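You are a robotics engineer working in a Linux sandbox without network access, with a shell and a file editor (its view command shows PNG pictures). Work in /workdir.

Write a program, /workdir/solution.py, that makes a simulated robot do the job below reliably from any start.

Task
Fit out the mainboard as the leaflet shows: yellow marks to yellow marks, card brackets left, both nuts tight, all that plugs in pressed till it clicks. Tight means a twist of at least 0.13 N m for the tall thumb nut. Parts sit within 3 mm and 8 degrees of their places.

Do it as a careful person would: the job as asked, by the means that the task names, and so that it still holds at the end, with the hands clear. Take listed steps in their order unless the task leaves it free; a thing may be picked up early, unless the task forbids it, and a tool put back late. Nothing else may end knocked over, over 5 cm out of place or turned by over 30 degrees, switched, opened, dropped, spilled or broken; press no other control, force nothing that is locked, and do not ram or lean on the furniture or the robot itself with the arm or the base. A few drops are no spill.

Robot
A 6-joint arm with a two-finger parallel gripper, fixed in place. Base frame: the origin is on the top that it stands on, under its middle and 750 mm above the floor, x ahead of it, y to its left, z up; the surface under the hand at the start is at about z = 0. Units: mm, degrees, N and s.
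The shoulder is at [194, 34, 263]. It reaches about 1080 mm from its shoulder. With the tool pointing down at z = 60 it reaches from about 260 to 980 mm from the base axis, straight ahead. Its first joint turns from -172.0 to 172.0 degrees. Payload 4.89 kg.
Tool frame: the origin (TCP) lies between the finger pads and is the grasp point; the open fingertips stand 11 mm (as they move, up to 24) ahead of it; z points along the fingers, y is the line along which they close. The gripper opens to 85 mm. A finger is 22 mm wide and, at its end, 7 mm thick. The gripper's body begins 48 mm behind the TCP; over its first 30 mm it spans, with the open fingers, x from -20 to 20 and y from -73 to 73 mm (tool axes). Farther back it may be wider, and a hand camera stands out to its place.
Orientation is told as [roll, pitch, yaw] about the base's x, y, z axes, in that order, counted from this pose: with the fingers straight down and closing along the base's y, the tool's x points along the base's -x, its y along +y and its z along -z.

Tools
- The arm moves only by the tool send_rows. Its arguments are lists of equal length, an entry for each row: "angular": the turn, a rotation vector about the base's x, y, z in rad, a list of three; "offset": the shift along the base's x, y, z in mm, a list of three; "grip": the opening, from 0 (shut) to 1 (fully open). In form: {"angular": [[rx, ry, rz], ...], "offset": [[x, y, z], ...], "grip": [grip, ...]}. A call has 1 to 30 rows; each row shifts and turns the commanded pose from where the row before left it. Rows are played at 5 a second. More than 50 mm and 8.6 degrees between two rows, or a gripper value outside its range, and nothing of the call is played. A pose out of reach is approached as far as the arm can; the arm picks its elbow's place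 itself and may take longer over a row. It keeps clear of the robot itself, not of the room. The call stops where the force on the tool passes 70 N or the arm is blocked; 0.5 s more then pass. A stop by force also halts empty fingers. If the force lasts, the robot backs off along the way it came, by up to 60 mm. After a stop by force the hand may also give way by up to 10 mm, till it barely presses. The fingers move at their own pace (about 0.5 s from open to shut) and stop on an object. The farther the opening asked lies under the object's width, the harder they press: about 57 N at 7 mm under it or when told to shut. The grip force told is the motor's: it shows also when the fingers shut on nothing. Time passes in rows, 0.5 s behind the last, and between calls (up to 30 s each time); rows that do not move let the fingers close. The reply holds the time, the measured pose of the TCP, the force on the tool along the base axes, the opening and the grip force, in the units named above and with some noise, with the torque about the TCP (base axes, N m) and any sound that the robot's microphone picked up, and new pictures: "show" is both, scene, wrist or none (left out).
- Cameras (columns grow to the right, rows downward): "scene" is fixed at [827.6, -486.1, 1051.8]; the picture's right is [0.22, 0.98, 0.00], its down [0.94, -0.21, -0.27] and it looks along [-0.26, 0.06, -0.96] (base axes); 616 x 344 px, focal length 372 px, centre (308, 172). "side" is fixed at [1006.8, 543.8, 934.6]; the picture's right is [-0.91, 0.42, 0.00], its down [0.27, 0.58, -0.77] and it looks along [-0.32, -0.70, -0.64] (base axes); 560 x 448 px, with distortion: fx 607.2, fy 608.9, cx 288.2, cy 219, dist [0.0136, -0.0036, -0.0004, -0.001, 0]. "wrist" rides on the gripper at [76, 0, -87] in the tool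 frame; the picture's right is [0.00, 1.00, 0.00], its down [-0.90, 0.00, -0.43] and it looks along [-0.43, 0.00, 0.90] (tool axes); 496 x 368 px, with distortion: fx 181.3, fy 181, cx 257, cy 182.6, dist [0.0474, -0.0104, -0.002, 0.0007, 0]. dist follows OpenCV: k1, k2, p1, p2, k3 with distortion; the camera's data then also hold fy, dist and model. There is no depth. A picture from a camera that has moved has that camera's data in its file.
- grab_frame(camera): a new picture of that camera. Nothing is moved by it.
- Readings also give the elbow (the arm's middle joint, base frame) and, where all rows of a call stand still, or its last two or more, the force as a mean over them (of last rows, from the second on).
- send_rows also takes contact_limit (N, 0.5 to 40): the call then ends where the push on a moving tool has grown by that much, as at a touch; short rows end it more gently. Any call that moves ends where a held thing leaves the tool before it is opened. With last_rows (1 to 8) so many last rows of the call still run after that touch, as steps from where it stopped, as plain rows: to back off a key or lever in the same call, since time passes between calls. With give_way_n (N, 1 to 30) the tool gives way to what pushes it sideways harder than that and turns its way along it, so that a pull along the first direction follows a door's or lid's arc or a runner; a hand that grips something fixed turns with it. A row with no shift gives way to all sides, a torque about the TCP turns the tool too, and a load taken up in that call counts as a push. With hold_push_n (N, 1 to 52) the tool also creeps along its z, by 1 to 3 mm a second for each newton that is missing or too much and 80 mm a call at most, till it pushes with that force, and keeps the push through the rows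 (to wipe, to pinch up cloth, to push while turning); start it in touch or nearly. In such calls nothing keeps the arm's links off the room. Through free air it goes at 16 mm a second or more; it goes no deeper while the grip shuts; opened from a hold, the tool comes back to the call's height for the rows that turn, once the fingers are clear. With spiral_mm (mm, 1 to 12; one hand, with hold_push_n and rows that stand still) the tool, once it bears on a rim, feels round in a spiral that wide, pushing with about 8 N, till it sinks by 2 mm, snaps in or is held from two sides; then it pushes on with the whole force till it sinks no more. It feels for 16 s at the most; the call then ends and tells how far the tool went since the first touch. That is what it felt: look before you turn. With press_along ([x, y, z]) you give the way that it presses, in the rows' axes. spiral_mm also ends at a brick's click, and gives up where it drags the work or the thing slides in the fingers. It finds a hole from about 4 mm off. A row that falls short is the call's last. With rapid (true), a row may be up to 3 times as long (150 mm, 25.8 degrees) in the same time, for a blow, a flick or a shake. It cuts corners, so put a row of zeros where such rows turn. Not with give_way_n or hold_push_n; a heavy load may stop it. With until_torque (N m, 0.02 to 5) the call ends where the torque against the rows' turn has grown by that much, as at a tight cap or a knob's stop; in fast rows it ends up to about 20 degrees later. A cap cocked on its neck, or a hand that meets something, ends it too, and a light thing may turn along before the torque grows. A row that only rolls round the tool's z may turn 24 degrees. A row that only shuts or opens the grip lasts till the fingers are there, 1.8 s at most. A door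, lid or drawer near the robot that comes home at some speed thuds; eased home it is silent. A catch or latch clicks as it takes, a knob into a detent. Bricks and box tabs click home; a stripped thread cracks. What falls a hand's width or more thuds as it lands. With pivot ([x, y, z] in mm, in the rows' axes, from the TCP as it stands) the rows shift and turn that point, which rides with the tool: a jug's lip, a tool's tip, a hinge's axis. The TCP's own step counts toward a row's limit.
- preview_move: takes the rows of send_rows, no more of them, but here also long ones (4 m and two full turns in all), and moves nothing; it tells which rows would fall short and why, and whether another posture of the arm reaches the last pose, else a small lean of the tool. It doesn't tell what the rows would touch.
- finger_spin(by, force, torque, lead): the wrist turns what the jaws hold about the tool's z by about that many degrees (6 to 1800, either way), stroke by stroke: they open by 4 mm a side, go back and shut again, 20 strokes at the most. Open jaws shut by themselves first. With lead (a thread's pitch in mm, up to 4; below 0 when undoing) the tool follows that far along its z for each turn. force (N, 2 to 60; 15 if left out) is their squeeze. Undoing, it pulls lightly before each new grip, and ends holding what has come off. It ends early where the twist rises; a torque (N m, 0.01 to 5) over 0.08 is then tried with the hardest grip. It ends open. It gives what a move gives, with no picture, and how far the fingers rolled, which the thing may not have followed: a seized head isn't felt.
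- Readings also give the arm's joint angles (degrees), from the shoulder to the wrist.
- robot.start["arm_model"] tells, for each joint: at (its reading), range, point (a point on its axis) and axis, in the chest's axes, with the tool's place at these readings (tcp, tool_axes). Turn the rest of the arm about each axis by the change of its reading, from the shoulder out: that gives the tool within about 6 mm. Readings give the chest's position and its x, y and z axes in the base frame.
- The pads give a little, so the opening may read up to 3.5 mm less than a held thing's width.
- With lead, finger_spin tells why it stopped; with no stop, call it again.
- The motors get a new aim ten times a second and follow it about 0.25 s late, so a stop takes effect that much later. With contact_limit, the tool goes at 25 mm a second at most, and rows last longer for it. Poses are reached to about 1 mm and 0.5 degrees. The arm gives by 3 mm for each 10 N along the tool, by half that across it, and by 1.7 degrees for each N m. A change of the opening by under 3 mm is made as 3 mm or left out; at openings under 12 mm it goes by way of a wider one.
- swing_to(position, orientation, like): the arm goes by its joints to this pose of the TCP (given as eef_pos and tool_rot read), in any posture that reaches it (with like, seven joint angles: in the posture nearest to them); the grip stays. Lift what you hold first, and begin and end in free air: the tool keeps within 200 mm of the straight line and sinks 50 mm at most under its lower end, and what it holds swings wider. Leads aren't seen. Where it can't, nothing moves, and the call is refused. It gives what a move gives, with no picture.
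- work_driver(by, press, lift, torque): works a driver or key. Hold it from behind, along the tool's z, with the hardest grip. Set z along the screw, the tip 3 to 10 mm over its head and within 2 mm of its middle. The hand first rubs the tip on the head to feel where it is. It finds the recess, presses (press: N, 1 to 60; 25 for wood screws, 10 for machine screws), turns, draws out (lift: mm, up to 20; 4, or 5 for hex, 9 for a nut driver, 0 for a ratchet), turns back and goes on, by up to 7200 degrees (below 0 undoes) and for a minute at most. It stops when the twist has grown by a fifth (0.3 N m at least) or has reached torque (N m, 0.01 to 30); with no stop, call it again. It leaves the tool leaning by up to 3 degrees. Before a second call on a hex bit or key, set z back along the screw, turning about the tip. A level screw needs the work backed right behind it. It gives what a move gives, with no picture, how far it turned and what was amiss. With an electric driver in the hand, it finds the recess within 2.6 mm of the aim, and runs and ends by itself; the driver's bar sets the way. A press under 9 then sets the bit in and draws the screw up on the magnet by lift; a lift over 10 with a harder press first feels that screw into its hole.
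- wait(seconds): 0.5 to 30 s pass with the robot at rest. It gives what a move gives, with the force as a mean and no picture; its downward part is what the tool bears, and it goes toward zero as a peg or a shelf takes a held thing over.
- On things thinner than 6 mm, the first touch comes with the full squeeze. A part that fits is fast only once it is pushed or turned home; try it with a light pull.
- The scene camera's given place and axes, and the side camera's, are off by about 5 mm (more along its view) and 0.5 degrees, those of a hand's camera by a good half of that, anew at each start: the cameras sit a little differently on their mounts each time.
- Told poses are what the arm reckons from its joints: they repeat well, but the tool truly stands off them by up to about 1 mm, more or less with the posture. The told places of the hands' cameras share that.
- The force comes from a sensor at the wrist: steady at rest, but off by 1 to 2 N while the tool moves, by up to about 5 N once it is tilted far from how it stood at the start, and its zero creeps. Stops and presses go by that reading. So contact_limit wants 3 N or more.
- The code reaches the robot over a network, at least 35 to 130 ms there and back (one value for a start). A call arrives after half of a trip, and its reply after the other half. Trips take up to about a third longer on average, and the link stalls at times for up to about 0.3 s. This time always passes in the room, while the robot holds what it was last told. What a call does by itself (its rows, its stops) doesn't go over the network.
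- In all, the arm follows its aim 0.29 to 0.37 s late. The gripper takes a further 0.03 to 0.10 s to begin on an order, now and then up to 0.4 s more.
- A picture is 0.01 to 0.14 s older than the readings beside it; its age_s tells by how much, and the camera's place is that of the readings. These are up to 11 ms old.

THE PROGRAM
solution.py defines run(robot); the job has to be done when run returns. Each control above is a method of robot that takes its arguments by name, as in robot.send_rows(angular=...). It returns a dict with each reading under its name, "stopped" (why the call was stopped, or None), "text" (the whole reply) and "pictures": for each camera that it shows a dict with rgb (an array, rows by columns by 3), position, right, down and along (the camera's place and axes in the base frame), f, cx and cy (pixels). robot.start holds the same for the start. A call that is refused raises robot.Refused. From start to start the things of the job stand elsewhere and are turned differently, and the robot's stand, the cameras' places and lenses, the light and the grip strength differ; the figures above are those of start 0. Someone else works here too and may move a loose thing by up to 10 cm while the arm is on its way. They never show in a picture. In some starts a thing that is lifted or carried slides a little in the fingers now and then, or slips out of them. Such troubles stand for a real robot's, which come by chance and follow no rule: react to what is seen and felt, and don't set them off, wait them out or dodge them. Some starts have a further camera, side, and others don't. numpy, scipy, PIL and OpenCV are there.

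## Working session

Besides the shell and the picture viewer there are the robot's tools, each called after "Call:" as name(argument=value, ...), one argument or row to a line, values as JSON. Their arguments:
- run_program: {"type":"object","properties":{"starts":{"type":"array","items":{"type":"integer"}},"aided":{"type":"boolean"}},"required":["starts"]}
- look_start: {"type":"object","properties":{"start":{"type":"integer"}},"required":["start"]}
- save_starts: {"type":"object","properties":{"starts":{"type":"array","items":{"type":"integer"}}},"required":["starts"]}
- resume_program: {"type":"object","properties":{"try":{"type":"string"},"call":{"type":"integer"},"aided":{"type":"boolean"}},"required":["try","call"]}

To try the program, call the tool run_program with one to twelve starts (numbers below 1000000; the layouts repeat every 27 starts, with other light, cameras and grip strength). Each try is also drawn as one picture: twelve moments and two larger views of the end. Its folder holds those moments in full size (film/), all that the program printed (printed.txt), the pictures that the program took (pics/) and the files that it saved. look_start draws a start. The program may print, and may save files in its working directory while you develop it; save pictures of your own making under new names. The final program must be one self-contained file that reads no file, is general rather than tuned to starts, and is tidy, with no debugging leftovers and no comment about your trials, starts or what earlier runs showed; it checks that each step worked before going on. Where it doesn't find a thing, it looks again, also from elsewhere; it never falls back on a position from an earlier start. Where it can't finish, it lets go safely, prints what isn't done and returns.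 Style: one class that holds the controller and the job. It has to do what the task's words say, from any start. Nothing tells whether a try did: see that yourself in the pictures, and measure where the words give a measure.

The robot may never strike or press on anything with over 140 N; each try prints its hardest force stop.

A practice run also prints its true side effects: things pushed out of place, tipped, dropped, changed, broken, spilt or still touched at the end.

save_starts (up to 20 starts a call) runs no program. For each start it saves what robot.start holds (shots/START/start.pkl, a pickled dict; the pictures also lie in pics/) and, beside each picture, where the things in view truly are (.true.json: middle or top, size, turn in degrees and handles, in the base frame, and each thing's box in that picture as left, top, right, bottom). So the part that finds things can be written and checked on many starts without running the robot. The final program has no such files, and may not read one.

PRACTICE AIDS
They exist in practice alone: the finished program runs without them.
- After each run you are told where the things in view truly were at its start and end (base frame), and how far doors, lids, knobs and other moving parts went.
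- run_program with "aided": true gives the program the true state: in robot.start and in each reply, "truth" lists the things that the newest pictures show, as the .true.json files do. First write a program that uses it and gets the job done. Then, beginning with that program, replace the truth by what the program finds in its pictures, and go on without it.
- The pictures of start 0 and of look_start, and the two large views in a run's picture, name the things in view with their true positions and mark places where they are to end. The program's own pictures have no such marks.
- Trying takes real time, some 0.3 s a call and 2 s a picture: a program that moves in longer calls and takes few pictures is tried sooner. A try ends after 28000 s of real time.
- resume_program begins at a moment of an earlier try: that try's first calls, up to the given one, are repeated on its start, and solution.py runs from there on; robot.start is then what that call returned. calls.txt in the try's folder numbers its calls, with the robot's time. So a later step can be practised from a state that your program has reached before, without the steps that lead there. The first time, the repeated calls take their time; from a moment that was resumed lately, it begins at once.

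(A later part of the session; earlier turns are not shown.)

```bash
cd /workdir && cat src/c_finding.py
```

```text
# ---------------------------------------------------------------- finding things

# Each tint's hue and how far it may stray (degrees), and its ranges of saturation and brightness.
TINTS = {
    "mat": (203, 14, (0.15, 0.48), (0.33, 2)),
    "wood": (34, 10, (0.20, 0.56), (0.40, 2)),
    "pink": (352, 24, (0.08, 0.42), (0.36, 2)),
    "blue": (220, 16, (0.42, 2), (0.20, 2)),
    "yellow": (50, 13, (0.20, 2), (0.50, 2)),
    "green": (138, 30, (0.16, 2), (0.15, 2)),
    "red": (3, 12, (0.42, 2), (0.25, 2)),
    "orange": (26, 14, (0.44, 2), (0.35, 2)),
    "copper": (36, 24, (0.15, 2), (0.08, 2)),
    "teal": (178, 16, (0.22, 2), (0.15, 2)),
    "white": (0, 360, (-1, 0.14), (0.52, 2)),
    "dark": (0, 360, (-1, 0.45), (-1, 0.46)),
}
COLOURS = {"mat": (143, 183, 205), "pink": (243, 206, 210), "green": (125, 175, 145),
           "wood": (207, 172, 120), "white": (225, 225, 220), "yellow": (240, 215, 120), None: (140, 142, 142)}
DIRECTIONS = 8
MAP_PITCH = 2.5
TALL = 24.0
SURE = 0.45
LOOSE = [2, 2, 2, 12, 12, 12]


def within(values, low, high, softness):
    return np.clip(np.minimum(values - low, high - values) / softness + 0.5, 0, 1)


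def tint_map(view, tint):
    """How well each pixel has a tint. What is none of the backgrounds counts as metal."""
    if tint not in view.cache:
        if tint == "metal":
            found = 1 - np.max([tint_map(view, name) for name in ("mat", "wood", "pink", "green")], 0)
        else:
            smooth = cv2.GaussianBlur(view.image, (0, 0), 0.6) / 255
            hue, saturation, brightness = cv2.split(cv2.cvtColor(smooth, cv2.COLOR_RGB2HSV))
            middle, stray, saturations, brightnesses = TINTS[tint]
            found = (within(wrap(hue - middle), -stray, stray, 8)
                     * within(saturation, *saturations, 0.07)
                     * within(brightness, *brightnesses, 0.14))
        view.cache[tint] = found.astype(np.float32)
    return view.cache[tint]


def edge_maps(view):
    """For each direction, how much more than is usual nearby an edge faces that way at a pixel."""
    if "edges" not in view.cache:
        smooth = cv2.GaussianBlur(view.image, (0, 0), 0.7)
        dx, dy = (cv2.Sobel(smooth, cv2.CV_32F, k, 1 - k) / 8 for k in (1, 0))
        xx, xy, yy = (dx * dx).sum(-1), (dx * dy).sum(-1), (dy * dy).sum(-1)
        power = xx + yy + 1e-6
        crest = power / (power + 30) * power / ndimage.maximum_filter(power, 3)
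        maps = []
        for angle in np.arange(DIRECTIONS) * np.pi / DIRECTIONS:
            cos, sin = float(np.cos(angle)), float(np.sin(angle))
            facing = crest * ((xx * cos * cos + 2 * xy * cos * sin + yy * sin * sin) / power) ** 3
            maps.append(cv2.GaussianBlur(facing, (0, 0), 0.6) - 0.6 * cv2.blur(facing, (13, 13)))
        view.cache["edges"] = np.vstack(maps)
    return view.cache["edges"]


def match(view, model, middle, reach, pitch):
    """The likeliest flat pose of a large model within reach of a point, by its colours alone."""
    def chroma(image):
        return np.float32(image / (image.sum(-1, keepdims=True) + 30))

    def square(half):
        steps = np.arange(-int(half / pitch), int(half / pitch) + 1) * pitch
        return np.stack(np.meshgrid(steps, steps, [0.0]), -1)[:, :, 0]

    grid = square(model.radius) + model.middle
    drawing, covered = np.zeros(grid.shape), np.zeros(grid.shape[:2], bool)
    for solid in sorted(model.solids, key=lambda solid: solid.middle[2] + solid.half[2]):
        grid[..., 2] = solid.middle[2]
        inside = distance([solid], grid) < 0
        drawing[inside], covered[inside] = COLOURS[solid.tint], True
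    drawing = (chroma(drawing) - chroma(drawing)[covered].mean(0)) * covered[..., None]
    pixels = project(view, ground := square(reach + model.radius) + middle)
    picture = chroma(sample(cv2.GaussianBlur(view.image, (0, 0), 1), pixels))
    picture[~framed(view, pixels)] = np.median(chroma(view.image), (0, 1))
    best, half = Record(score=-1.0), len(grid) // 2
    for yaw in np.arange(0, 360, 3.0):
        spin = cv2.getRotationMatrix2D((half, half), -yaw, 1)
        turned, mask = (cv2.warpAffine(np.float32(layer), spin, grid.shape[:2])
                        for layer in (drawing, covered))
        scores = cv2.matchTemplate(picture - picture.mean((0, 1)), turned, cv2.TM_CCOEFF_NORMED,
                                   mask=np.uint8(mask > 0.5))
        scores[~(np.abs(scores) < 1)] = 0
        row, column = np.unravel_index(scores.argmax(), scores.shape)
        if scores[row, column] > best.score:
            pose = place(*ground[row + half, column + half], yaw) @ shift(*-model.middle[:2])
            best = Record(pose=pose, score=float(scores[row, column]))
    return best


def calibrate(views, board):
    """The board's pose and the hand camera's offset from its told place, from views all round.

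    The board is taken to lie level, at the height given.
    """
    def moved(values):
        return nudged(board, np.r_[values[:2], 0, 0, 0, values[2]]), nudged(np.eye(4), values[3:])

    def misses(values):
        pose, mount = moved(values)
        return np.concatenate(
            [np.linalg.solve(fit.spread, difference(
                fit.pose @ centring, view.pose @ inverse(view.told @ mount) @ pose @ centring))
             for view, fit in zip(views, fits)] + [values[3:] / (4, 4, 4, 0.3, 0.3, 0.3)])

    centring, values = shift(*BOARD.middle), np.zeros(9)
    for reach in ((10, 7, 5, 3), (5, 3), (3, 2), (1.5,)):
        pose, mount = moved(values)
        for view in views:
            view.pose = view.told @ mount
        fits = [fit_edges([view], BOARD, pose, [5, 5, 3, 1, 1, 2], reach) for view in views]
        values = optimize.least_squares(misses, values).x
    pose, mount = moved(values)
    for view in views:
        view.pose = view.told @ mount
    return Record(pose=pose, mount=mount, score=min(fit.score for fit in fits))


def paint(view, model, pose, others=()):
    """Points spread over the model as it shows, each one's solid, and -1 for those just around."""
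    corners = project(view, carry(pose, model.corners))
    size = view.image.shape[1::-1]
    low, high = np.clip(corners.min(0), 0, size), np.clip(corners.max(0), 0, size)
    if corners.min() < -5000:
        low, high = np.zeros(2), np.array(size)
    pitch = max(np.sqrt(np.prod(high - low + 2) / (8 * model.radius + 60)), 1.0)
    margin = 3 * pitch
    grid = np.stack(np.meshgrid(*(np.arange(a - margin, b + margin, pitch)
                                  for a, b in zip(low, high))), -1)
    back = inverse(pose)
    eye, rays = carry(back, view.pose[:3, 3]), sight(view, grid) @ pose[:3, :3]
    depth, owner = np.full(len(rays), np.inf), np.full(len(rays), -2)
    for number, solid in enumerate(model.solids):
        starts = np.broadcast_to(eye - solid.middle, rays.shape)
        enter, leave = crossing(solid.round, solid.half, starts, rays)
        if solid.bore is not None:
            free_from, free_to = crossing(solid.round, np.r_[solid.bore, 1e4], starts, rays)
            enter = np.where((free_from < enter) & (enter < free_to), free_to, enter)
        hit = (enter < leave) & (enter < depth)
        depth[hit], owner[hit] = enter[hit], number
    inside = (owner >= 0).reshape(grid.shape[:2])
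    gap = ndimage.distance_transform_edt(~inside).ravel()
    around = (gap * pitch > 1.2) & (gap < 2.9)
    depth[around], owner[around] = length(eye - model.middle), -1
    points = carry(pose, eye + rays[owner > -2] * depth[owner > -2, None])
    seen = in_sight(view, points, others)
    return points[seen], owner[owner > -2][seen]


def lattice(across, step, heights=(0,)):
    """Level shifts of up to a distance, at some heights."""
    steps = np.arange(-int(across / step), int(across / step) + 1) * step
    grid = np.stack(np.meshgrid(steps, steps, heights), -1).reshape(-1, 3)
    return grid[length(grid[:, :2]) <= across + 1e-6]


def likeness(views, model, pose, shifts=np.zeros((1, 3)), others=()):
    """How well the pictures' edges and their colours bear out the model, for each shift of it."""
    def shifted(view, points):
        moves = pixel_rates(view, points).reshape(-1, 3) @ shifts.T
        pixels = project(view, points)[:, None] + moves.reshape(-1, 2, len(shifts)).swapaxes(1, 2)
        return np.clip(pixels, 0, np.subtract(view.image.shape[1::-1], 1))

    edge_sum, edge_share = np.zeros(len(shifts)), 10.0
    tints = {solid.tint for solid in model.solids} - {None}
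    inside, around = {tint: [] for tint in tints}, {tint: [] for tint in tints}
    for view in views:
        edges = visible_edges(view, model, pose, others)
        if len(edges) < 4:
            continue
        points, _, normals, shares = drawn(view, edges[::len(edges) // 400 + 1], pose)
        layers = np.round(np.arctan2(normals[:, 1], normals[:, 0]) / np.pi * DIRECTIONS) % DIRECTIONS
        pixels = shifted(view, points)
        pixels[..., 1] += layers[:, None] * len(view.image)
        edge_sum += shares @ sample(edge_maps(view), pixels)
        edge_share += shares.sum()
        points, owners = paint(view, model, pose, others)
        pixels = shifted(view, points)
        for tint in tints:
            numbers = [n for n, solid in enumerate(model.solids) if solid.tint == tint]
            inside[tint].append(sample(tint_map(view, tint), pixels[np.isin(owners, numbers)]))
            around[tint].append(sample(tint_map(view, tint), pixels[owners == -1]))
    colour_sum, colour_share = np.zeros(len(shifts)), 2.0
    for tint in tints:
        if inside[tint]:
            on, off = np.vstack(inside[tint]), np.vstack(around[tint])
            share = np.sqrt(len(on))
            colour_sum += share * (on.sum(0) / max(len(on), 1) - 0.7 * off.sum(0) / max(len(off), 1))
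            colour_share += share
    return edge_sum / edge_share, colour_sum / colour_share


def best_shift(views, model, pose, shifts, others):
    edges, colours = likeness(views, model, pose, shifts, others)
    scores = edges + colours / 2
    return Record(score=scores.max(), pose=shift(*shifts[scores.argmax()]) @ pose)


def climb(views, model, pose, others):
    """Turns and shifts a pose, in ever smaller steps, for as long as the pictures agree better."""
    levers = np.sqrt((model.half ** 2).sum() - model.half ** 2)
    for step in np.array([0.3, 0.15]) * min(levers.min(), 25):
        shifts = lattice(step, step / 2, np.linspace(-step, step, 5))
        best = best_shift(views, model, pose, shifts, others)
        for _ in range(5):
            for axis, side in product(range(3), PAIR):
                swing = np.r_[0, 0, 0, np.degrees(side * step / levers[axis]) * best.pose[:3, axis]]
                turned = nudged(best.pose, swing, carry(best.pose, model.middle))
                best = max(best, best_shift(views, model, turned, shifts, others),
                           key=lambda trial: trial.score)
            if best.pose is pose:
                break
            pose = best.pose
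    return pose


def search(views, model, poses, shifts, doubt, others=(), keep=4, climbing=False):
    """The best fit among the poses, each tried with all the shifts and the best few refined."""
    others = in_the_way(views, others, carry(poses[0], model.middle), model.radius + length(shifts).max())
    trials = [best_shift(views, model, pose, shifts, others) for pose in poses]
    fits = []
    for trial in sorted(trials, key=lambda trial: -trial.score)[:keep]:
        pose = climb(views, model, trial.pose, others) if climbing else trial.pose
        fit = fit_edges(views, model, pose, doubt, (3, 2, 1.5), others)
        fit.edges, fit.colours = np.ravel(likeness(views, model, fit.pose, others=others))
        fit.merit = min((fit.score + fit.edges + fit.colours / 2) / 2, 0.15 + 1.2 * fit.colours)
        fit.rank = fit.merit + 0.08 * np.log(fit.seen + 1)
        fits.append(fit)
    return max(fits, key=lambda fit: fit.rank)


def fit_in_hand(view, model, pose, pivot, slack, others=()):
    """Where a held part is: as it was gripped, unless the picture shows that it slid or swung.

    It slides downward between the pads and swings about the pivot; slack tells how far it may also
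    have crept in other directions. All that shows in the edges that run across the picture.
    """
    view, axes = Record(**vars(view) | dict(stress=0.85)), view.tool[:3, :3]
    closing = axes[:, 1]
    down = unit(closing * closing[2] - UP)
    drops, drifts = (grid.ravel() for grid in np.meshgrid(
        np.arange(-4, 14.1, 0.5), np.arange(-6, 7) * slack / 2))
    shifts = np.outer(drops, down) + np.outer(drifts, np.cross(closing, down))
    costs = (0.003 * drops + 0.001 * np.maximum(drops - 5, 0) ** 2
             + 0.01 * (np.maximum(-drops, 0) + np.abs(drifts)) / slack)
    trials = []
    for angle in range(-18, 19, 2):
        swung = nudged(pose, np.r_[0, 0, 0, angle * closing], pivot)
        scores = likeness([view], model, swung, shifts, others)[0] - costs
        cost = costs[scores.argmax()] + 0.003 * abs(angle) / slack
        trials.append((scores.max() + costs[scores.argmax()] - cost, 2.2 * cost + 0.1,
                       shift(*shifts[scores.argmax()]) @ swung))
    doubt = np.kron(np.eye(2), axes) * [slack, 0.3, slack, 0.3, 2 * slack, 0.5]
    fits = []
    for _, cost, start in [(0, 0, pose)] + sorted(trials, key=lambda trial: -trial[0])[:3]:
        fit = fit_edges([view], model, start, doubt, (2, 1.5), others)
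        fit.rank = fit.score + likeness([view], model, fit.pose, others=others)[0][0] - cost
        fits.append(fit)
    return max(fits, key=lambda fit: fit.rank)


def lying_poses(kind, askew=False):
    """Poses, with its middle at the origin, in which a part may lie on a face or lean askew."""
    model = kind.model
    period = 360 / kind.ways if kind.ways else 1
    step = np.clip(320 / model.radius, 5, 22.5)
    roll_steps = {22: 90, 45: 45, 68: 30, 90: 30} if askew else {0: 360, 68: 90, 90: 90}
    if not askew and model.half[2] < 0.6 * model.half[:2].min():
        roll_steps = {0: 360}
    if not kind.flips:
        roll_steps |= {180 - pitch: rolls for pitch, rolls in roll_steps.items()}
    poses = []
    for pitch, rolls in roll_steps.items():
        for roll in np.arange(0, period, rolls):
            tipped = turn("y", pitch) @ turn("z", roll) @ shift(*-model.middle)
            if np.ptp(carry(tipped, model.corners)[:, 2]) < 85:
                yaws = np.arange(0, 360 if pitch % 180 else period, step)
                poses += [turn("z", yaw) @ tipped for yaw in yaws]
    return poses


def resting_on(model, pose, spot):
    """The pose with the model's middle over a spot and its lowest point level with that."""
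    middle = carry(pose, model.middle)
    return shift(*spot - (*middle[:2], carry(pose, model.corners)[:, 2].min())) @ pose


def upright(kind, pose):
    """Of the poses that look alike for a part that has no right way up, the one with z upward."""
    if kind.flips and pose[2, 2] < 0:
        return pose @ shift(z=2 * kind.model.middle[2]) @ turn("x", 180)
    return pose


def plus_side_up(views, pose):
    """The pose of the coin cell, turned over if need be so that its z axis leaves the marked face."""
    over = pose @ shift(z=2 * CELL.model.middle[2]) @ turn("x", 180)
    if pose[2, 2] < 0:
        pose, over = over, pose
    marks = []
    for view in views:
        middle, around = (sample(view.image, project(view, carry(pose, points))).mean(-1) for points in (
            lattice(1.5, 0.5, [3.2]), outline(True, (0, 0), (5.5,), 3.2)[:, :3]))
        marks.append(1 - middle.min() / np.median(around))
    return pose if max(marks) > 0.06 else over


def keep_roll(part, pose, always=False):
    """A new pose for a round part, without the turn about its own axis that a fit may add."""
    if part.kind.ways and not always:
        return pose
    return pose @ turn("z", -heading((inverse(part.pose) @ pose)[:3, 0]))


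def is_at(kind, pose, goal, way, angle):
    """Whether a part is within a distance and an angle of a pose, or of one that looks alike."""
    miss = inverse(goal) @ upright(kind, pose)
    twist = wrap(heading(miss[:3, 0]), 360 / kind.ways) if kind.ways and not kind.play else 0
    return (length(carry(miss, kind.model.middle) - kind.model.middle) < way
            and max(lean(miss), abs(twist)) < angle)


def nearest(views, point, count):
    """Those of the views that show a point best."""
    showing = [view for view in views if in_sight(view, point[None])[0]]
    ranked = sorted(showing, key=lambda view: length(view.pose[:3, 3] - point))
    return [view for view in ranked[:count] if unit(view.pose[:3, 3] - point)[2] > 0.6]


def oddness(colours, surface):
    """How little each colour looks like those on a surface near it, shadows allowed for."""
    total = colours.sum(-1, keepdims=True) + 30
    looks = np.float32(np.concatenate([colours / total / 0.035, np.log(total) / 0.6], -1))
    usual = overall = np.median(looks[surface], 0)
    for _ in range(2):
        plain = np.float32(surface & (length(looks - usual) < 1.2))
        usual = ((cv2.GaussianBlur(looks * plain[..., None], (0, 0), 8) + 0.02 * overall)
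                 / (cv2.GaussianBlur(plain, (0, 0), 8)[..., None] + 0.02))
    return np.clip(2 * length(looks - usual) - 1, 0, 1)


def odd_map(views, mat, board, others):
    """A grid over table, mat, holders and board, and how far the views show unknown things there.

    The views are laid over each other at two heights: for flat things and for tall ones.
    """
    steps = np.arange(-560, 560, MAP_PITCH), np.arange(-252, 180, MAP_PITCH)
    grid = np.stack(np.meshgrid(*steps, [HOLDER_LEVEL + 0.1]), -1)[:, :, 0]
    on_holder = distance(SLABS.solids, grid) < 0.5
    on_board = np.abs(carry(inverse(board) @ mat, grid)[..., :2]).max(-1) < BOARD.solids[1].half[0]
    grid[on_board, 2] = CARD_LEVEL + 3
    points = carry(mat, grid)
    tallies = np.zeros((2, *on_board.shape, 2), np.float32)
    for view in views:
        eye = carry(inverse(mat), view.pose[:3, 3])
        rays = unit(grid - eye)
        ground = grid - rays * grid[..., 2:] / rays[..., 2:]
        beyond = (np.abs(ground - MAT.middle) - MAT.half)[..., :2]
        seen = (rays[..., 2] < -0.76) & ((beyond[..., 1] < -1) | (ground[..., 1] > 0))
        seen[seen] = in_sight(view, points[seen], others)
        if not seen.any():
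            continue
        window = ndimage.find_objects(seen.astype(int))[0]
        seen, off_mat = seen[window], beyond[window].max(-1) > 0
        colours, odd = sample(view.image, project(view, points[window])), np.ones(seen.shape)
        bare = ~on_holder[window] & ~on_board[window]
        for surface in (on_holder[window], on_board[window], bare & off_mat, bare & ~off_mat):
            if (surface & seen).sum() > 60:
                near = ndimage.binary_dilation(surface, iterations=2)
                odd[near] = np.minimum(odd, oddness(colours, surface & seen))[near]
            else:
                seen &= ~surface
        weight = ndimage.binary_erosion(seen) * rays[window][..., 2] ** 8
        tally = np.zeros_like(tallies[0])
        tally[window] = np.stack([weight * ndimage.grey_opening(odd * seen, 3), weight], -1)
        under = tuple((eye - grid[0, 0])[:2] / MAP_PITCH)
        raising = cv2.getRotationMatrix2D(under, 0, 1 - TALL / (eye[2] - HOLDER_LEVEL))
        tallies += tally, cv2.warpAffine(tally, raising, on_board.shape[::-1])
    points[..., 2] = np.where(on_board, board[2, 3], mat[2, 3])
    odd = (tallies[..., 0] / (tallies[..., 1] + 0.03)).max(0)
    return Record(points=points, odd=odd * np.where(on_holder, 0.7, 1), on_board=odd * on_board)


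def odd_spots(found, bare_board, size):
    """The places on such a map that may hold a thing of a size, each behind its strength."""
    odd = np.maximum(found.odd - 1.3 * ndimage.maximum_filter(bare_board, 3), 0)
    strength = ndimage.gaussian_filter(odd, max(0.3 * size, 3.5) / MAP_PITCH)
    peaks = (strength == ndimage.maximum_filter(strength, 7)) & (strength > 0.12)
    return list(zip(strength[peaks], found.points[peaks]))
```

```bash
cd /workdir && cat src/d_grips.py src/e_motion.py
```

```text
# ---------------------------------------------------------------- grips

FINGER_GAP = 4.0
LEAST_GAP = 2.0
HOVER = 35.0
STEEPEST = 56.0
TOPPLE = 15.0


def finger_corners(width):
    return np.array([(11 * side, 0, fingertip(width)) for side in PAIR])


def pad_contact(model, grip, width):
    """Where the less covered pad lies on the part, as points in the tool's axes, four to a mm2."""
    x, z = np.meshgrid(np.arange(-10.75, 11, 0.5), fingertip(width) - np.arange(0.25, 24, 0.5))
    pads = [np.stack([x, np.full(x.shape, side * (width / 2 - 0.6)), z], -1) for side in PAIR]
    return min((pad[distance(model.solids, carry(grip, pad)) < 0] for pad in pads), key=len)


def spins(kind):
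    """The turns about its own axis in which a part fits."""
    return [turn("z", yaw) for yaw in np.arange(0, 360, 360 / (kind.ways or 12))]


def pinch_frames(kind, up):
    """Frames on a part whose y axis the fingers may close along, each with the width there."""
    for axis, width, *middle in kind.pinches:
        base = {"x": turn("z", 90), "y": np.eye(4), "z": turn("x", 90), None: turn("z", heading(up))}
        for yaw in range(0, 360, 180 if axis else 15):
            frame = shift(*middle) @ base[axis] @ turn("z", yaw)
            if abs(frame[:3, 1] @ up) < (0.75 if axis else 0.3):
                yield frame, width


def tops(kind, frame, up, purpose):
    """The part's axes that may point up once it has been moved with a pinch.

    To mount or to stand it, that is its own z axis. To lay it, it is turned about the closing line
    onto a side; a thin part is then left leaning, to fall the right way up.
    """
    if purpose != "lay":
        return [UP]
    faces = [side * frame[:3, axis] for side in PAIR for axis in (0, 2)]
    leaning = np.tan(np.radians(TOPPLE)) * (kind.model.half[2] < 2.5)
    return [unit(face + leaning * UP) for face in faces if abs(face[2]) < 0.5 and face @ up < 0.8]


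def pinches(kind, up, purpose):
    """Tool poses, in a part's axes, that suit both how it lies and how it is to be put down.

    Each comes with the part's axis that will then point up. The fingers lean about their closing
    line, and their corners keep off the ground at both ends of the move.
    """
    corners, mounting = kind.model.corners, purpose == "mount"
    most = 1 if mounting and kind is NUT else 28 if mounting and not kind.bladed else STEEPEST
    for frame, width in pinch_frames(kind, up):
        aside = length((frame[:3, 3] - kind.model.middle)[:2]) if kind.bladed else 0
        for top in tops(kind, frame, up, purpose):
            floor = (corners @ top).min() + (1 if purpose == "stand" and not kind.flips else -3)
            for tilt in range(-180, 180, 3):
                pose = frame @ aimed(0, tilt) @ shift(z=12 - fingertip(width))
                first, last = np.degrees(np.arccos(np.clip(-pose[:3, 2] @ np.c_[up, top], -1, 1)))
                if first > STEEPEST or last > most:
                    continue
                for axis, level in ((top, kind.reach if mounting else floor),
                                    (up, (corners @ up).min() + min(1, kind.reach))):
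                    low = (carry(pose, finger_corners(width)) @ axis).min()
                    pose = backed_off(pose, axis, max(level - low, 0))
                cost = (first / 40) ** 2 + (last / 40) ** 2 + last / 6 * mounting + aside / 20
                yield Record(pose=pose, width=width, top=top, merit=-cost, rough=False)


def backed_off(tool, axis, height):
    """A tool pose raised along an axis, with no shift along its closing line."""
    way = unit(axis - (axis @ tool[:3, 1]) * tool[:3, 1])
    return shift(*way * height / (way @ axis)) @ tool


def closing_lines(kind, up):
    """Directions across a part, in its axes, that are level enough to close the fingers along."""
    step = 30 if kind.pinches[0][0] is None else 90
    axes = [UP] + [turn("z", yaw)[:3, 0] for yaw in range(0, 180, step)]
    lines = []
    for line in axes + [unit(axis - up * (axis @ up)) for axis in axes if abs(axis @ up) < 0.95]:
        if abs(line @ up) < 0.75 and all(abs(line @ other) < 0.995 for other in lines):
            lines.append(line)
    return lines


def clamps(kind, up):
    """Rough grips on a part that lies askew or hemmed in, across whatever comes between the pads.

    They serve only to take it to open ground, where it is put down on the face that is lowest.
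    """
    faces = sorted([*np.eye(3), *-np.eye(3)], key=lambda face: -face @ up)[:2]
    for line, tilt in product(closing_lines(kind, up), range(-45, 46, 15)):
        down = unit(line * (line @ up) - up)
        frame = np.eye(4)
        frame[:3, :3] = np.c_[np.cross(line, down), line, down]
        frame = frame @ turn("y", tilt)
        top = next((face for face in faces if face @ frame[:3, 2] < -0.6), up)
        local = kind.dense @ frame[:3, :3]
        for x in np.arange(local[:, 0].min() - 6, local[:, 0].max() + 7, 3 + kind.model.radius / 12):
            slab = local[np.abs(local[:, 0] - x) < 11]
            for tip in slab[:, 2].min() + np.geomspace(2, 26, 9):
                pad = slab[slab[:, 2] < tip]
                low, high = pad[:, 1].min(), pad[:, 1].max()
                one, other = pad[pad[:, 1] < low + 0.5, ::2], pad[pad[:, 1] > high - 0.5, ::2]
                bite = tip - max(one[:, 1].min(), other[:, 1].min())
                skew = length(np.maximum(np.maximum(one.min(0) - other.max(0),
                                                    other.min(0) - one.max(0)), 0)) / (high - low + 1)
                if bite > 1.5 and skew < 0.45 and 1.3 < high - low < FULL_OPENING - 6:
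                    pose = frame @ shift(x, (low + high) / 2, tip - fingertip(high - low))
                    aside = length(np.cross(pose[:3, 3] - kind.model.middle, up))
                    merit = (1.5 * np.log(min(bite, 10)) + 0.5 * np.log(min(np.ptp(pad[:, 0]), 15) + 1)
                             - 6 * skew - aside / 25 - 4 * (1 + frame[:3, 2] @ up))
                    for flip in (0, 180):
                        yield Record(pose=pose @ turn("z", flip), width=high - low, top=top,
                                     merit=merit, rough=True)


def pushers(points, yaw):
    """Poses of the shut fingers just behind a cloud of points, to push it toward yaw."""
    local = carry(turn("z", -yaw), points)
    low, high = local.min(0), local.max(0)
    for share, height in product((0.5, 0.3, 0.7, 0.1, 0.9), np.linspace(low[2] + 1, high[2] - 2.5, 5)):
        aside = low[1] + share * (high[1] - low[1])
        met = local[(np.abs(local[:, 1] - aside) < 7) & (local[:, 2] > height + 1.5)]
        for tilt, swing in product((0, 20, -20, 40, -40), range(0, 360, 90)) if len(met) else ():
            tip = shift(met[:, 0].min() - 15, aside, height + 11 * abs(np.sin(np.radians(tilt))))
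            yield turn("z", yaw) @ tip @ aimed(swing, tilt) @ shift(z=-fingertip(0))


# ---------------------------------------------------------------- the controller and the job

COMPLIANCE = 0.3
THREAD_PITCH = 0.8
NUT_TORQUE = 0.2
LEVEL_WITHIN = 0.8
EASY_REACH = 720.0
ATTEMPTS = 20


class Setback(Exception):
    """A step did not go as planned."""


class MainboardJob:
    """Drives the arm, keeps track of what lies where, and works through the leaflet."""

    def __init__(self, robot):
        self.robot = robot
        self.base = np.add(robot.start["chest position"], robot.start["arm_model"]["point"][0])
        self.opening = FULL_OPENING
        self.mount = np.eye(4)
        self.gain = np.ones(3)
        self.mat = shift(z=MAT_THICKNESS)
        self.board = Record(model=BOARD, pose=None)
        self.bare_board = None
        self.fixtures = []
        self.parts = []
        self.held = None
        self.clicked = False
        self.note(robot.start)
        self.aim, self.tare = self.tool, self.force

    # ------------------------------------------------------------ moving

    def note(self, reading):
        self.tool = shift(*reading["eef_pos"]) @ turn("xyz", reading["tool_rot"]) @ aimed(0)
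        self.width = reading["grip_width"]
        self.force = np.array(reading["wrist_force"])
        self.clicked |= any(sound in str(reading.get("heard")) for sound in ("snap", "click"))
        return reading

    def follow(self, poses, rest=0, show="none", **options):
        """Sends the tool through the poses, a row for each, and ends at the first stop.

        The arm misses each aim by a little. Its aim is reckoned from the rows sent and drawn only
        slowly toward the readings, so that one miss is not added to the next.
        """
        poses = [self.aim] + list(poses)
        steps = [difference(a, b) for a, b in zip(poses, poses[1:])] + [np.zeros(6)] * rest
        for first in range(0, len(steps), 30):
            rows = np.array(steps[first:first + 30])
            reading = self.note(self.robot.send_rows(
                angular=np.radians(rows[:, 3:]).tolist(), offset=rows[:, :3].tolist(),
                grip=[self.opening / FULL_OPENING] * len(rows),
                show=show if first + 30 >= len(steps) else "none", **options))
            if reading["stopped"]:
                break
        miss = difference(poses[-1], self.tool)
        astray = reading["stopped"] or length(miss[:3]) > 1.3 or length(miss[3:]) > 1
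        self.aim = self.tool if astray else nudged(poses[-1], 0.3 * miss)
        return reading

    def line(self, start, end, pace=45.0, behind=0.0):
        """Poses on the way from start to end, turning the way round that the last joint allows.

        What goes in a straight line is the point that far behind the TCP.
        """
        first, last = posture(self.base, start), posture(self.base, end)
        spin = np.r_[np.zeros(5), (last.swing - last.roll) - (first.swing - first.roll)]
        start, end = start @ shift(z=-behind), end @ shift(z=-behind)
        rest = difference(start, nudged(end, -spin))
        for count in counting(int(max(length(rest[:3]) / pace, abs(spin[5]) / 8.2)) + 1):
            poses = [nudged(nudged(start, rest * k / count), spin * k / count) @ shift(z=behind)
                     for k in range(count + 1)]
            rows = np.array([difference(a, b) for a, b in zip(poses, poses[1:])])
            if length(rows[:, :3]).max() <= pace and length(rows[:, 3:]).max() <= 8.2:
                return poses[1:]

    def glide(self, goal, pace=45.0, **options):
        return self.follow(self.line(self.aim, goal, pace), **options)

    def move(self, poses, **options):
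        """Follows poses on which nothing should stop the arm."""
        reading = self.follow(poses, **options)
        if reading["stopped"]:
            raise Setback(reading["stopped"])
        return reading

    def set_opening(self, opening):
        self.opening = float(np.clip(opening, 0, FULL_OPENING))
        self.follow([], rest=2)

    def lower(self, way, force):
        """Goes straight down by feel, and tells whether something was met on the way."""
        return bool(self.glide(shift(z=-way) @ self.aim, 2.0, contact_limit=force)["stopped"])

    def push(self, force, rows=5, **options):
        """Presses straight down with a force, and then eases off."""
        self.follow([], rest=rows, hold_push_n=float(np.clip(force + self.tare[2], 1, 52)),
                    press_along=[0, 0, -1], **options)
        if (load := self.force[2] - self.tare[2]) > 3:
            self.aim = shift(z=-COMPLIANCE * load) @ self.tool
            self.glide(self.tool)

    def gaps(self, points, skip=None, reach=30.0):
        """The distance from each point to the table or to the nearest thing on it."""
        least = points[:, 2] - (self.mat[2, 3] - MAT_THICKNESS)
        for thing in self.fixtures + self.parts:
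            if thing is not skip and thing is not self.held and thing.pose is not None:
                local = carry(inverse(thing.pose), points)
                model = thing.model
                near = (np.abs(local - model.middle) < model.half + reach).all(1)
                if near.any():
                    least[near] = np.minimum(least[near], distance(model.solids, local[near]))
        return least

    def room_for(self, tool, opening, skip=None, spare=13, reach=18.0):
        """The clearance of hand and arm with the tool at a pose, if the arm can get there."""
        arm = posture(self.base, tool)
        if arm.spare < spare:
            return -np.inf
        return min(self.gaps(carry(tool, hand(round(opening)).skin), skip, reach).min(),
                   self.gaps(arm.spine, reach=50 + reach).min() - 50)

    def is_open(self, path):
        """Whether the hand, with what it holds, passes along the poses well clear of everything."""
        for tool in path:
            if self.room_for(tool, self.opening, spare=4) < 12:
                return False
            if self.held:
                load = carry(tool @ self.held.in_hand, self.held.model.skin)
                if self.gaps(load, reach=13).min() < 12:
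                    return False
        return True

    def travel(self, goal, show="none"):
        """Goes up, over and down to a pose in free air, no higher than it has to."""
        start, pace = self.aim, 30 if self.held else 45
        if self.is_open(self.line(start, goal, 15, HAND_LENGTH)):
            return self.move(self.line(start, goal, pace, HAND_LENGTH), rest=1, show=show)
        for height in max(start[2, 3], goal[2, 3]) + np.r_[0, 15, 30, 50, 80, 120, 170, 230, 300]:
            first, last = self.lifted(start, height), self.lifted(goal, height)
            if self.is_open([first] + self.line(first, last, 15, HAND_LENGTH)):
                return self.move(self.line(start, first, pace) + [first]
                                 + self.line(first, last, pace, HAND_LENGTH) + [last]
                                 + self.line(last, goal, pace), rest=1, show=show)
        raise Setback("no free way there")

    def lifted(self, tool, height):
        """The pose raised to a height, and drawn in as far as the arm needs for that."""
        raised = shift(z=height - tool[2, 3]) @ tool
        inward = unit((self.base - tool[:3, 3]) * (1, 1, 0))
        for way in range(0, 200, 10):
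            if posture(self.base, shift(*inward * way) @ raised).spare > 8:
                return shift(*inward * way) @ raised
        return raised

    def way_out(self, tool, opening):
        """How the open fingers get clear from a pose: upward, or else back along the tool."""
        ways = []
        for axis in (UP, -tool[:3, 2]):
            path = [backed_off(tool, axis, share * HOVER) for share in (0.1, 0.25, 0.5, 0.75, 1)]
            ways.append(Record(end=path[-1], room=min(
                self.room_for(pose, opening, spare=4, reach=6) for pose in path)))
        return ways[int(ways[0].room < min(ways[1].room, 2.5))]
```

```bash
cd /workdir && cat src/f_seeing.py
```

```text
    # ------------------------------------------------------------ looking

    def look_from(self, tool):
        """A picture from the hand camera, with the tool at rest at a pose."""
        view = make_view(self.travel(tool, show="wrist")["pictures"]["wrist"], self.gain)
        view.told, view.tool = view.pose, self.tool
        view.pose = view.told @ self.mount
        view.blockers = [Record(model=hand(round(self.width)), pose=self.tool)]
        return view

    def look_at(self, point, height, slant=0.0, yaw=None, sideways=0.0):
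        """Looks at a point from a height above it, slanting that far off the vertical."""
        yaw = heading(-self.tool[:3, 0]) if yaw is None else yaw
        slants = {tilt: np.clip(slant, tilt - 8, tilt + 34) for tilt in (0, 12, -12, 24, -24, 36)}
        choices = [(abs(swing) / 60 + abs(tilt) / 10 + rise / 25 + abs(slants[tilt] - slant) / 4,
                    swing, tilt, rise)
                   for swing in range(-180, 180, 30) for tilt in slants for rise in (0, 25, 50, 100)]
        for _, swing, tilt, rise in sorted(choices):
            tool, aside = aimed(yaw + swing, tilt), np.tan(np.radians(slants[tilt]))
            eye = point + (height + rise) * carry(turn("z", yaw + swing), (-aside, sideways, 1))
            tool[:3, 3] = eye - carry(tool, CAMERA_SPOT)
            if self.room_for(tool, self.opening) > 14:
                return self.look_from(tool)
        raise Setback("no place to look from")

    def others(self, part=None):
        """Everything but the part that may stand in the way of a look."""
        return [thing for thing in self.fixtures + self.parts
                if thing is not part and thing.pose is not None and thing.model is not LEAFLET_SPACE]

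    def furnish(self, mat):
        self.mat = mat
        self.fixtures = ([Record(model=LEAFLET_SPACE, pose=mat @ LEAFLET_FOOT), self.board]
                         + [Record(model=model, pose=mat) for model in [MAT] + HOLDERS])

    def set_board(self, pose):
        self.board.pose = pose
        for part in self.parts:
            if part.seat is not None:
                part.pose = pose @ part.seat

    def find_mat(self):
        """Finds the mat roughly with the fixed camera, or else by looking all round."""
        self.glide(self.lifted(self.tool, 380))
        view = make_view(self.robot.start["pictures"]["scene"])
        for bearing in (0, -45, 45, 90, None):
            found = match(view, BENCH, UP * MAT_THICKNESS, 950, 12)
            if found.score > 0.55:
                return self.furnish(found.pose)
            if bearing is not None:
                view = self.look_from(turn("z", bearing) @ shift(560, 0, 480) @ aimed(180, -25))
        raise Setback("the mat was not found")

    def find_board(self):
        """Finds the holders and the board from high up, and takes the mat's blue as a colour gauge."""
        for x, y in ((0, -40), (150, -120), (-150, 0)):
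            view = self.look_at(carry(self.mat, (x, y, 0)), 450, 10, heading(-self.mat[:3, 1]))
            gain = COLOURS["mat"] / np.median(sample(view.image, project(view, carry(
                self.mat, [(x, y, 0) for x in (-430, -180, 180, 420) for y in range(-200, 140, 20)]))), 0)
            self.gain, view.image = self.gain * gain, np.float32(view.image * gain)
            turns = [turn("z", yaw) for yaw in (0, -1.5, 1.5)]
            doubt = [4, 4, 0.01, 0.01, 0.01, 1]
            slabs = search([view], SLABS, [self.mat @ t for t in turns], lattice(40, 3), doubt)
            rough = match(view, BOARD, carry(slabs.pose, UP * CARD_LEVEL), 160, 4).pose
            turns += [turn("z", yaw) @ t for yaw in (90, 180, 270) for t in turns]
            board = search([view], BOARD, [rough @ t for t in turns], lattice(14, 2), doubt)
            if min(slabs.merit, board.merit) > 0.3:
                self.set_board(board.pose)
                return self.furnish(slabs.pose)
        raise Setback("the board was not found")

    def feel_level(self):
        """Touches a bare spot of the board to learn how high everything lies."""
        spot = carry(self.board.pose, (0, -80, fingertip(0)))
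        self.opening = 0.0
        self.travel(shift(*spot + 14 * UP) @ aimed(heading(-self.tool[:3, 0])))
        if not self.lower(22, 4):
            raise Setback("the board was not felt")
        error = shift(z=self.tool[2, 3] - spot[2])
        self.glide(shift(z=40) @ self.aim)
        self.board.pose = error @ self.board.pose
        self.furnish(error @ self.mat)

    def survey(self):
        """Pictures of the whole mat, from a height that clears all that may be on it."""
        self.opening = FULL_OPENING
        return [self.look_at(carry(self.mat, (x, y, 0)), 250, 0, heading(-self.mat[:3, 1]))
                for number, x in enumerate((470, 290, 110, -120, -330))
                for y in (125, -65, -255)[::1 if number % 2 else -1]]

    def get_bearings(self):
        self.find_mat()
        self.find_board()
        self.feel_level()
        self.opening = FULL_OPENING
        middle = self.board.pose[:3, 3]
        around = [self.look_at(middle, 165, 12, heading(self.mat[:3, 0]) - yaw)
                  for yaw in (0, 90, 180, 270)]
        views = self.survey()
        found = calibrate(around + nearest(views, middle, 4), self.board.pose)
        if found.score < 0.4:
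            raise Setback("the hand camera could not be calibrated")
        self.mount, self.board.pose = found.mount, found.pose
        for view in around + views:
            view.pose = view.told @ self.mount
        self.furnish(fit_edges(views, SLABS, self.mat, [4, 4, 0.01, 0.01, 0.01, 1], (5, 3, 2)).pose)
        self.bare_board = odd_map(views, self.mat, self.board.pose, self.others()).on_board
        self.parts = [Record(kind=kind, model=kind.model, pose=self.mat @ home if kind.homes else None,
                             seat=None, last_seen=None, confirmed=False, pressed=False, shoves=0, duds=[])
                      for kind in LEAFLET_ORDER for home in kind.homes or kind.seats]
        self.take_stock(views)

    def take_stock(self, views):
        """Checks that the loose parts lie where expected, and looks for those that don't."""
        loose = [part for part in self.parts if part.seat is None]
        for part in loose:
            if part.pose is not None and (near := nearest(views, centre(part), 3)):
                fit = search(near, part.model, [part.pose], lattice(6, 1.5), [2, 2, 1, 2, 2, 3],
                             self.others(part))
                part.pose = keep_roll(part, fit.pose) if fit.merit > SURE else None
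        for kind in sorted(LEAFLET_ORDER, key=lambda kind: -kind.model.radius):
            if lost := [part for part in loose if part.kind is kind and part.pose is None]:
                self.look_for(lost, views)

    def find_again(self, part):
        """Looks for a part that has gone astray: around where it was last seen, and then all over."""
        self.opening = FULL_OPENING
        if part.last_seen is not None:
            ground = carry(part.last_seen, part.model.middle) * (1, 1, 0) + UP * self.mat[2, 3]
            views = [self.look_at(ground, 215, slant, sideways=sideways)
                     for slant, sideways in ((-8, 0.3), (22, 0.3), (22, -0.3), (-8, -0.3))]
            self.look_for([part], views)
        if part.pose is None:
            self.take_stock(self.survey())
        if part.pose is None:
            raise Setback("it was not found")

    def look_for(self, lost, views):
        """Searches the views for parts of one kind, and looks closely at what seems to be one.

        First come the kind's own places, then the spots that show something unknown. Parts that
        lean askew are looked for last. A doubtful find is taken only if there is no better one.
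        """
        kind, others = lost[0].kind, self.others()
        model, reach = kind.model, min(4 + 0.4 * kind.model.radius, 24)
        spots = odd_spots(odd_map(views, self.mat, self.board.pose, others), self.bare_board, model.radius)
        spots = sorted((spot for spot in spots if nearest(views, spot[1], 1)),
                       key=lambda spot: 3 * self.doubt(lost[0], spot[1]) - spot[0])

        def trials(askew):
            for spot in [] if askew else self.vacant(self.places(kind)):
                yield spot[:3, 3], [spot @ spin for spin in spins(kind)[:kind.ways or 1]], lattice(5, 1)
            for _, spot in spots[:3 if askew else 14]:
                shifts = lattice(reach, 2 + askew * model.radius / 30,
                                 self.levels(spot, reach + model.radius / 2))
                yield spot, [resting_on(model, pose, spot) for pose in lying_poses(kind, askew)], shifts

        doubtful = []
        for askew in (False, True):
            fits = []
            for spot, poses, shifts in trials(askew):
                near = nearest(views, spot + UP * model.half[2], 3)
                if near and sum(fit.merit > SURE + 0.15 for fit in fits) < len(lost):
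                    fit = search(near, model, poses, shifts, LOOSE, others, 6, askew)
                    fit.merit -= self.doubt(lost[0], spot) + 0.1 * (not self.rests(kind, fit.pose))
                    fits.append(fit)
            for fit in sorted(fits, key=lambda fit: -fit.merit)[:len(lost) + 1]:
                if lost and fit.merit > SURE - 0.2 and (merit := self.inspect(lost[-1], fit.pose)):
                    merit -= self.doubt(lost[-1], centre(lost[-1]))
                    if merit > SURE + 0.03:
                        lost.pop()
                    else:
                        doubtful.append(Record(merit=merit, pose=lost[-1].pose))
                        lost[-1].pose = None
        for fit in sorted(doubtful, key=lambda fit: -fit.merit):
            if lost and fit.merit > SURE - 0.08 and self.rests(kind, fit.pose):
                lost.pop().pose = fit.pose

    def doubt(self, part, point):
        """What speaks against a lost part being at a point: the way there, and vain tries."""
        way = 0 if part.last_seen is None else length((point - part.last_seen[:3, 3])[:2])
        vain = sum(length((point - dud)[:2]) < 12 for dud in part.duds)
        return min(max(way - 60, 0) / 1000, 0.08) + 0.06 * vain

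    def places(self, kind):
        """Where parts of a kind are kept or belong."""
        return [self.mat @ home for home in kind.homes] + [self.board.pose @ seat for seat in kind.seats]

    def vacant(self, places):
        """Those of the places where no part is."""
        taken = [part.pose[:3, 3] for part in self.parts if part.pose is not None]
        return [spot for spot in places if all(length(spot[:3, 3] - other) > 2.5 for other in taken)]

    def levels(self, spot, reach):
        """The heights over a spot at which there is something for a part to lie on."""
        heights = np.arange(-8, 80, 1.0)
        columns = spot + lattice(reach, reach / 8)[:, None] + heights[:, None] * UP
        solid = self.gaps(columns.reshape(-1, 3), reach=1).reshape(-1, len(heights)) < 0.5
        tops = np.where(solid, heights, heights[0]).max(1)
        found = []
        while len(tops) and len(found) < 4:
            values, counts = np.unique(tops, return_counts=True)
            found.append(values[counts.argmax()])
            tops = tops[np.abs(tops - found[-1]) > 3.5]
        return found

    def rests(self, kind, pose, skip=None):
        """Whether a part would neither hover nor stick in anything."""
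        if any(self.overlaps(kind.model, pose, part) for part in self.parts if part is not skip):
            return False
        if lean(pose) < 12 and any(length(pose[:2, 3] - spot[:2, 3]) < 4 for spot in self.places(kind)):
            return True
        points = carry(pose, kind.model.skin)
        return self.gaps(points + 3.5 * UP, skip).min() > -1.8 and self.gaps(points, skip).min() < 3.5

    def overlaps(self, model, pose, part):
        return (part.pose is not None and part is not self.held
                and length(centre(part) - carry(pose, model.middle)) < model.radius + part.model.radius
                and parting(model, part.model, inverse(pose) @ part.pose) < -3.6)

    def inspect(self, part, pose, known=False):
        """Looks closely at where a part seems to lie, and tells how sure it is there (0: it isn't).

        known: it was put there, so that its turn about its own axis is no question.
        """
        part.pose, kind, model = pose, part.kind, part.model
        middle = centre(part)
        self.opening = FULL_OPENING
        views = [self.look_at(middle, 135 + model.radius / 2, slant, sideways=sideways)
                 for slant, sideways in ((0, 0.45), (28, 0), (0, -0.45))]
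        others = self.others(part)
        rolls = np.arange(0, 360 / max(kind.ways, 1), 15 if kind.play else 90)
        poses = [pose @ turn("z", roll) for roll in (rolls if kind.ways and not known else [0])]
        fit = search(views, model, poses, lattice(4, 1, (-2, 0, 2)), LOOSE, others, len(poses))
        if known and kind.play:
            fit.pose = keep_roll(part, fit.pose, True)
        foot, step = middle * (1, 1, 0) + UP * carry(pose, model.corners)[:, 2].min(), 2 + model.radius / 40
        for askew in (False, True):
            if fit.merit < SURE + 0.12 or not known and not askew and lean(fit.pose) > 135:
                poses = [shift(*middle) @ lying if askew else resting_on(model, lying, foot)
                         for lying in lying_poses(kind, askew)]
                shifts = lattice(3 * step, step, step * np.arange(-2, 3)) if askew else lattice(
                    10, 1.5, (-3, 0, 3))
                afresh = search(views, model, poses, shifts, LOOSE, others, 6, askew)
                if afresh.rank > fit.rank + 0.03:
                    fit, known = afresh, False
        if fit.merit < SURE - 0.03 or not self.rests(kind, fit.pose, part):
            part.pose = None
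            return 0.0
        part.pose = plus_side_up(views, fit.pose) if kind is CELL else upright(kind, fit.pose)
        if kind.play and not known and lean(part.pose) < 15:
            self.look_under(part, views)
        return fit.merit

    def look_under(self, part, views):
        """Finds from low down how the plug under a standing round part is turned."""
        first = heading(-self.tool[:3, 0])
        low = [self.look_at(part.pose[:3, 3], 58, 66, first + yaw) for yaw in (-60, 0, 60)]
        poses = [part.pose @ turn("z", roll) for roll in range(0, 180, 12)]
        part.pose = search(views + low, part.model, poses, lattice(0, 1), [1, 1, 1, 2, 2, 8],
                           self.others(part), len(poses)).pose

    def board_in(self, view):
        """Where the board lies as one picture shows it, which cancels that picture's own error."""
        parts = [part for part in self.parts if part.pose is not None]
        fit = fit_edges([view], BOARD, self.board.pose, [1.5, 1.5, 0.3, 0.1, 0.1, 0.4], (4, 2, 1.5), parts)
        if fit.score < 0.4:
            self.find_board()
            raise Setback("the board has been moved")
        self.set_board(place(*fit.pose[:2, 3], self.board.pose[2, 3], heading(fit.pose[:3, 0])))
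        return fit.pose

    def look_in_hand(self, tool, slack):
        """Measures, from a pose, how the held part sits in the fingers, and returns the view."""
        part, view = self.held, self.look_from(tool)
        part.pose = self.tool @ part.in_hand
        fit = fit_in_hand(view, part.model, part.pose, carry(self.tool, part.pivot), slack,
                          self.others(part))
        part.pose = keep_roll(part, fit.pose, bool(part.kind.play))
        part.in_hand = inverse(self.tool) @ part.pose
        return view

    def sits(self, part, seat):
        """Looks whether a part is in the seat that it was put in."""
        self.opening = FULL_OPENING
        view = self.look_at(centre(part), 130 + part.model.radius / 2, 15)
        goal = self.board_in(view) @ seat
        fit = search([view], part.model, [goal], lattice(3, 0.75), [1.5, 1.5, 0.5, 2, 2, 3],
                     self.others(part))
        if fit.score > 0.45 and is_at(part.kind, fit.pose, goal, 1.2, 3):
            return True
        return self.inspect(part, goal, known=True) > 0 and is_at(part.kind, part.pose, goal, 2, 5)
```

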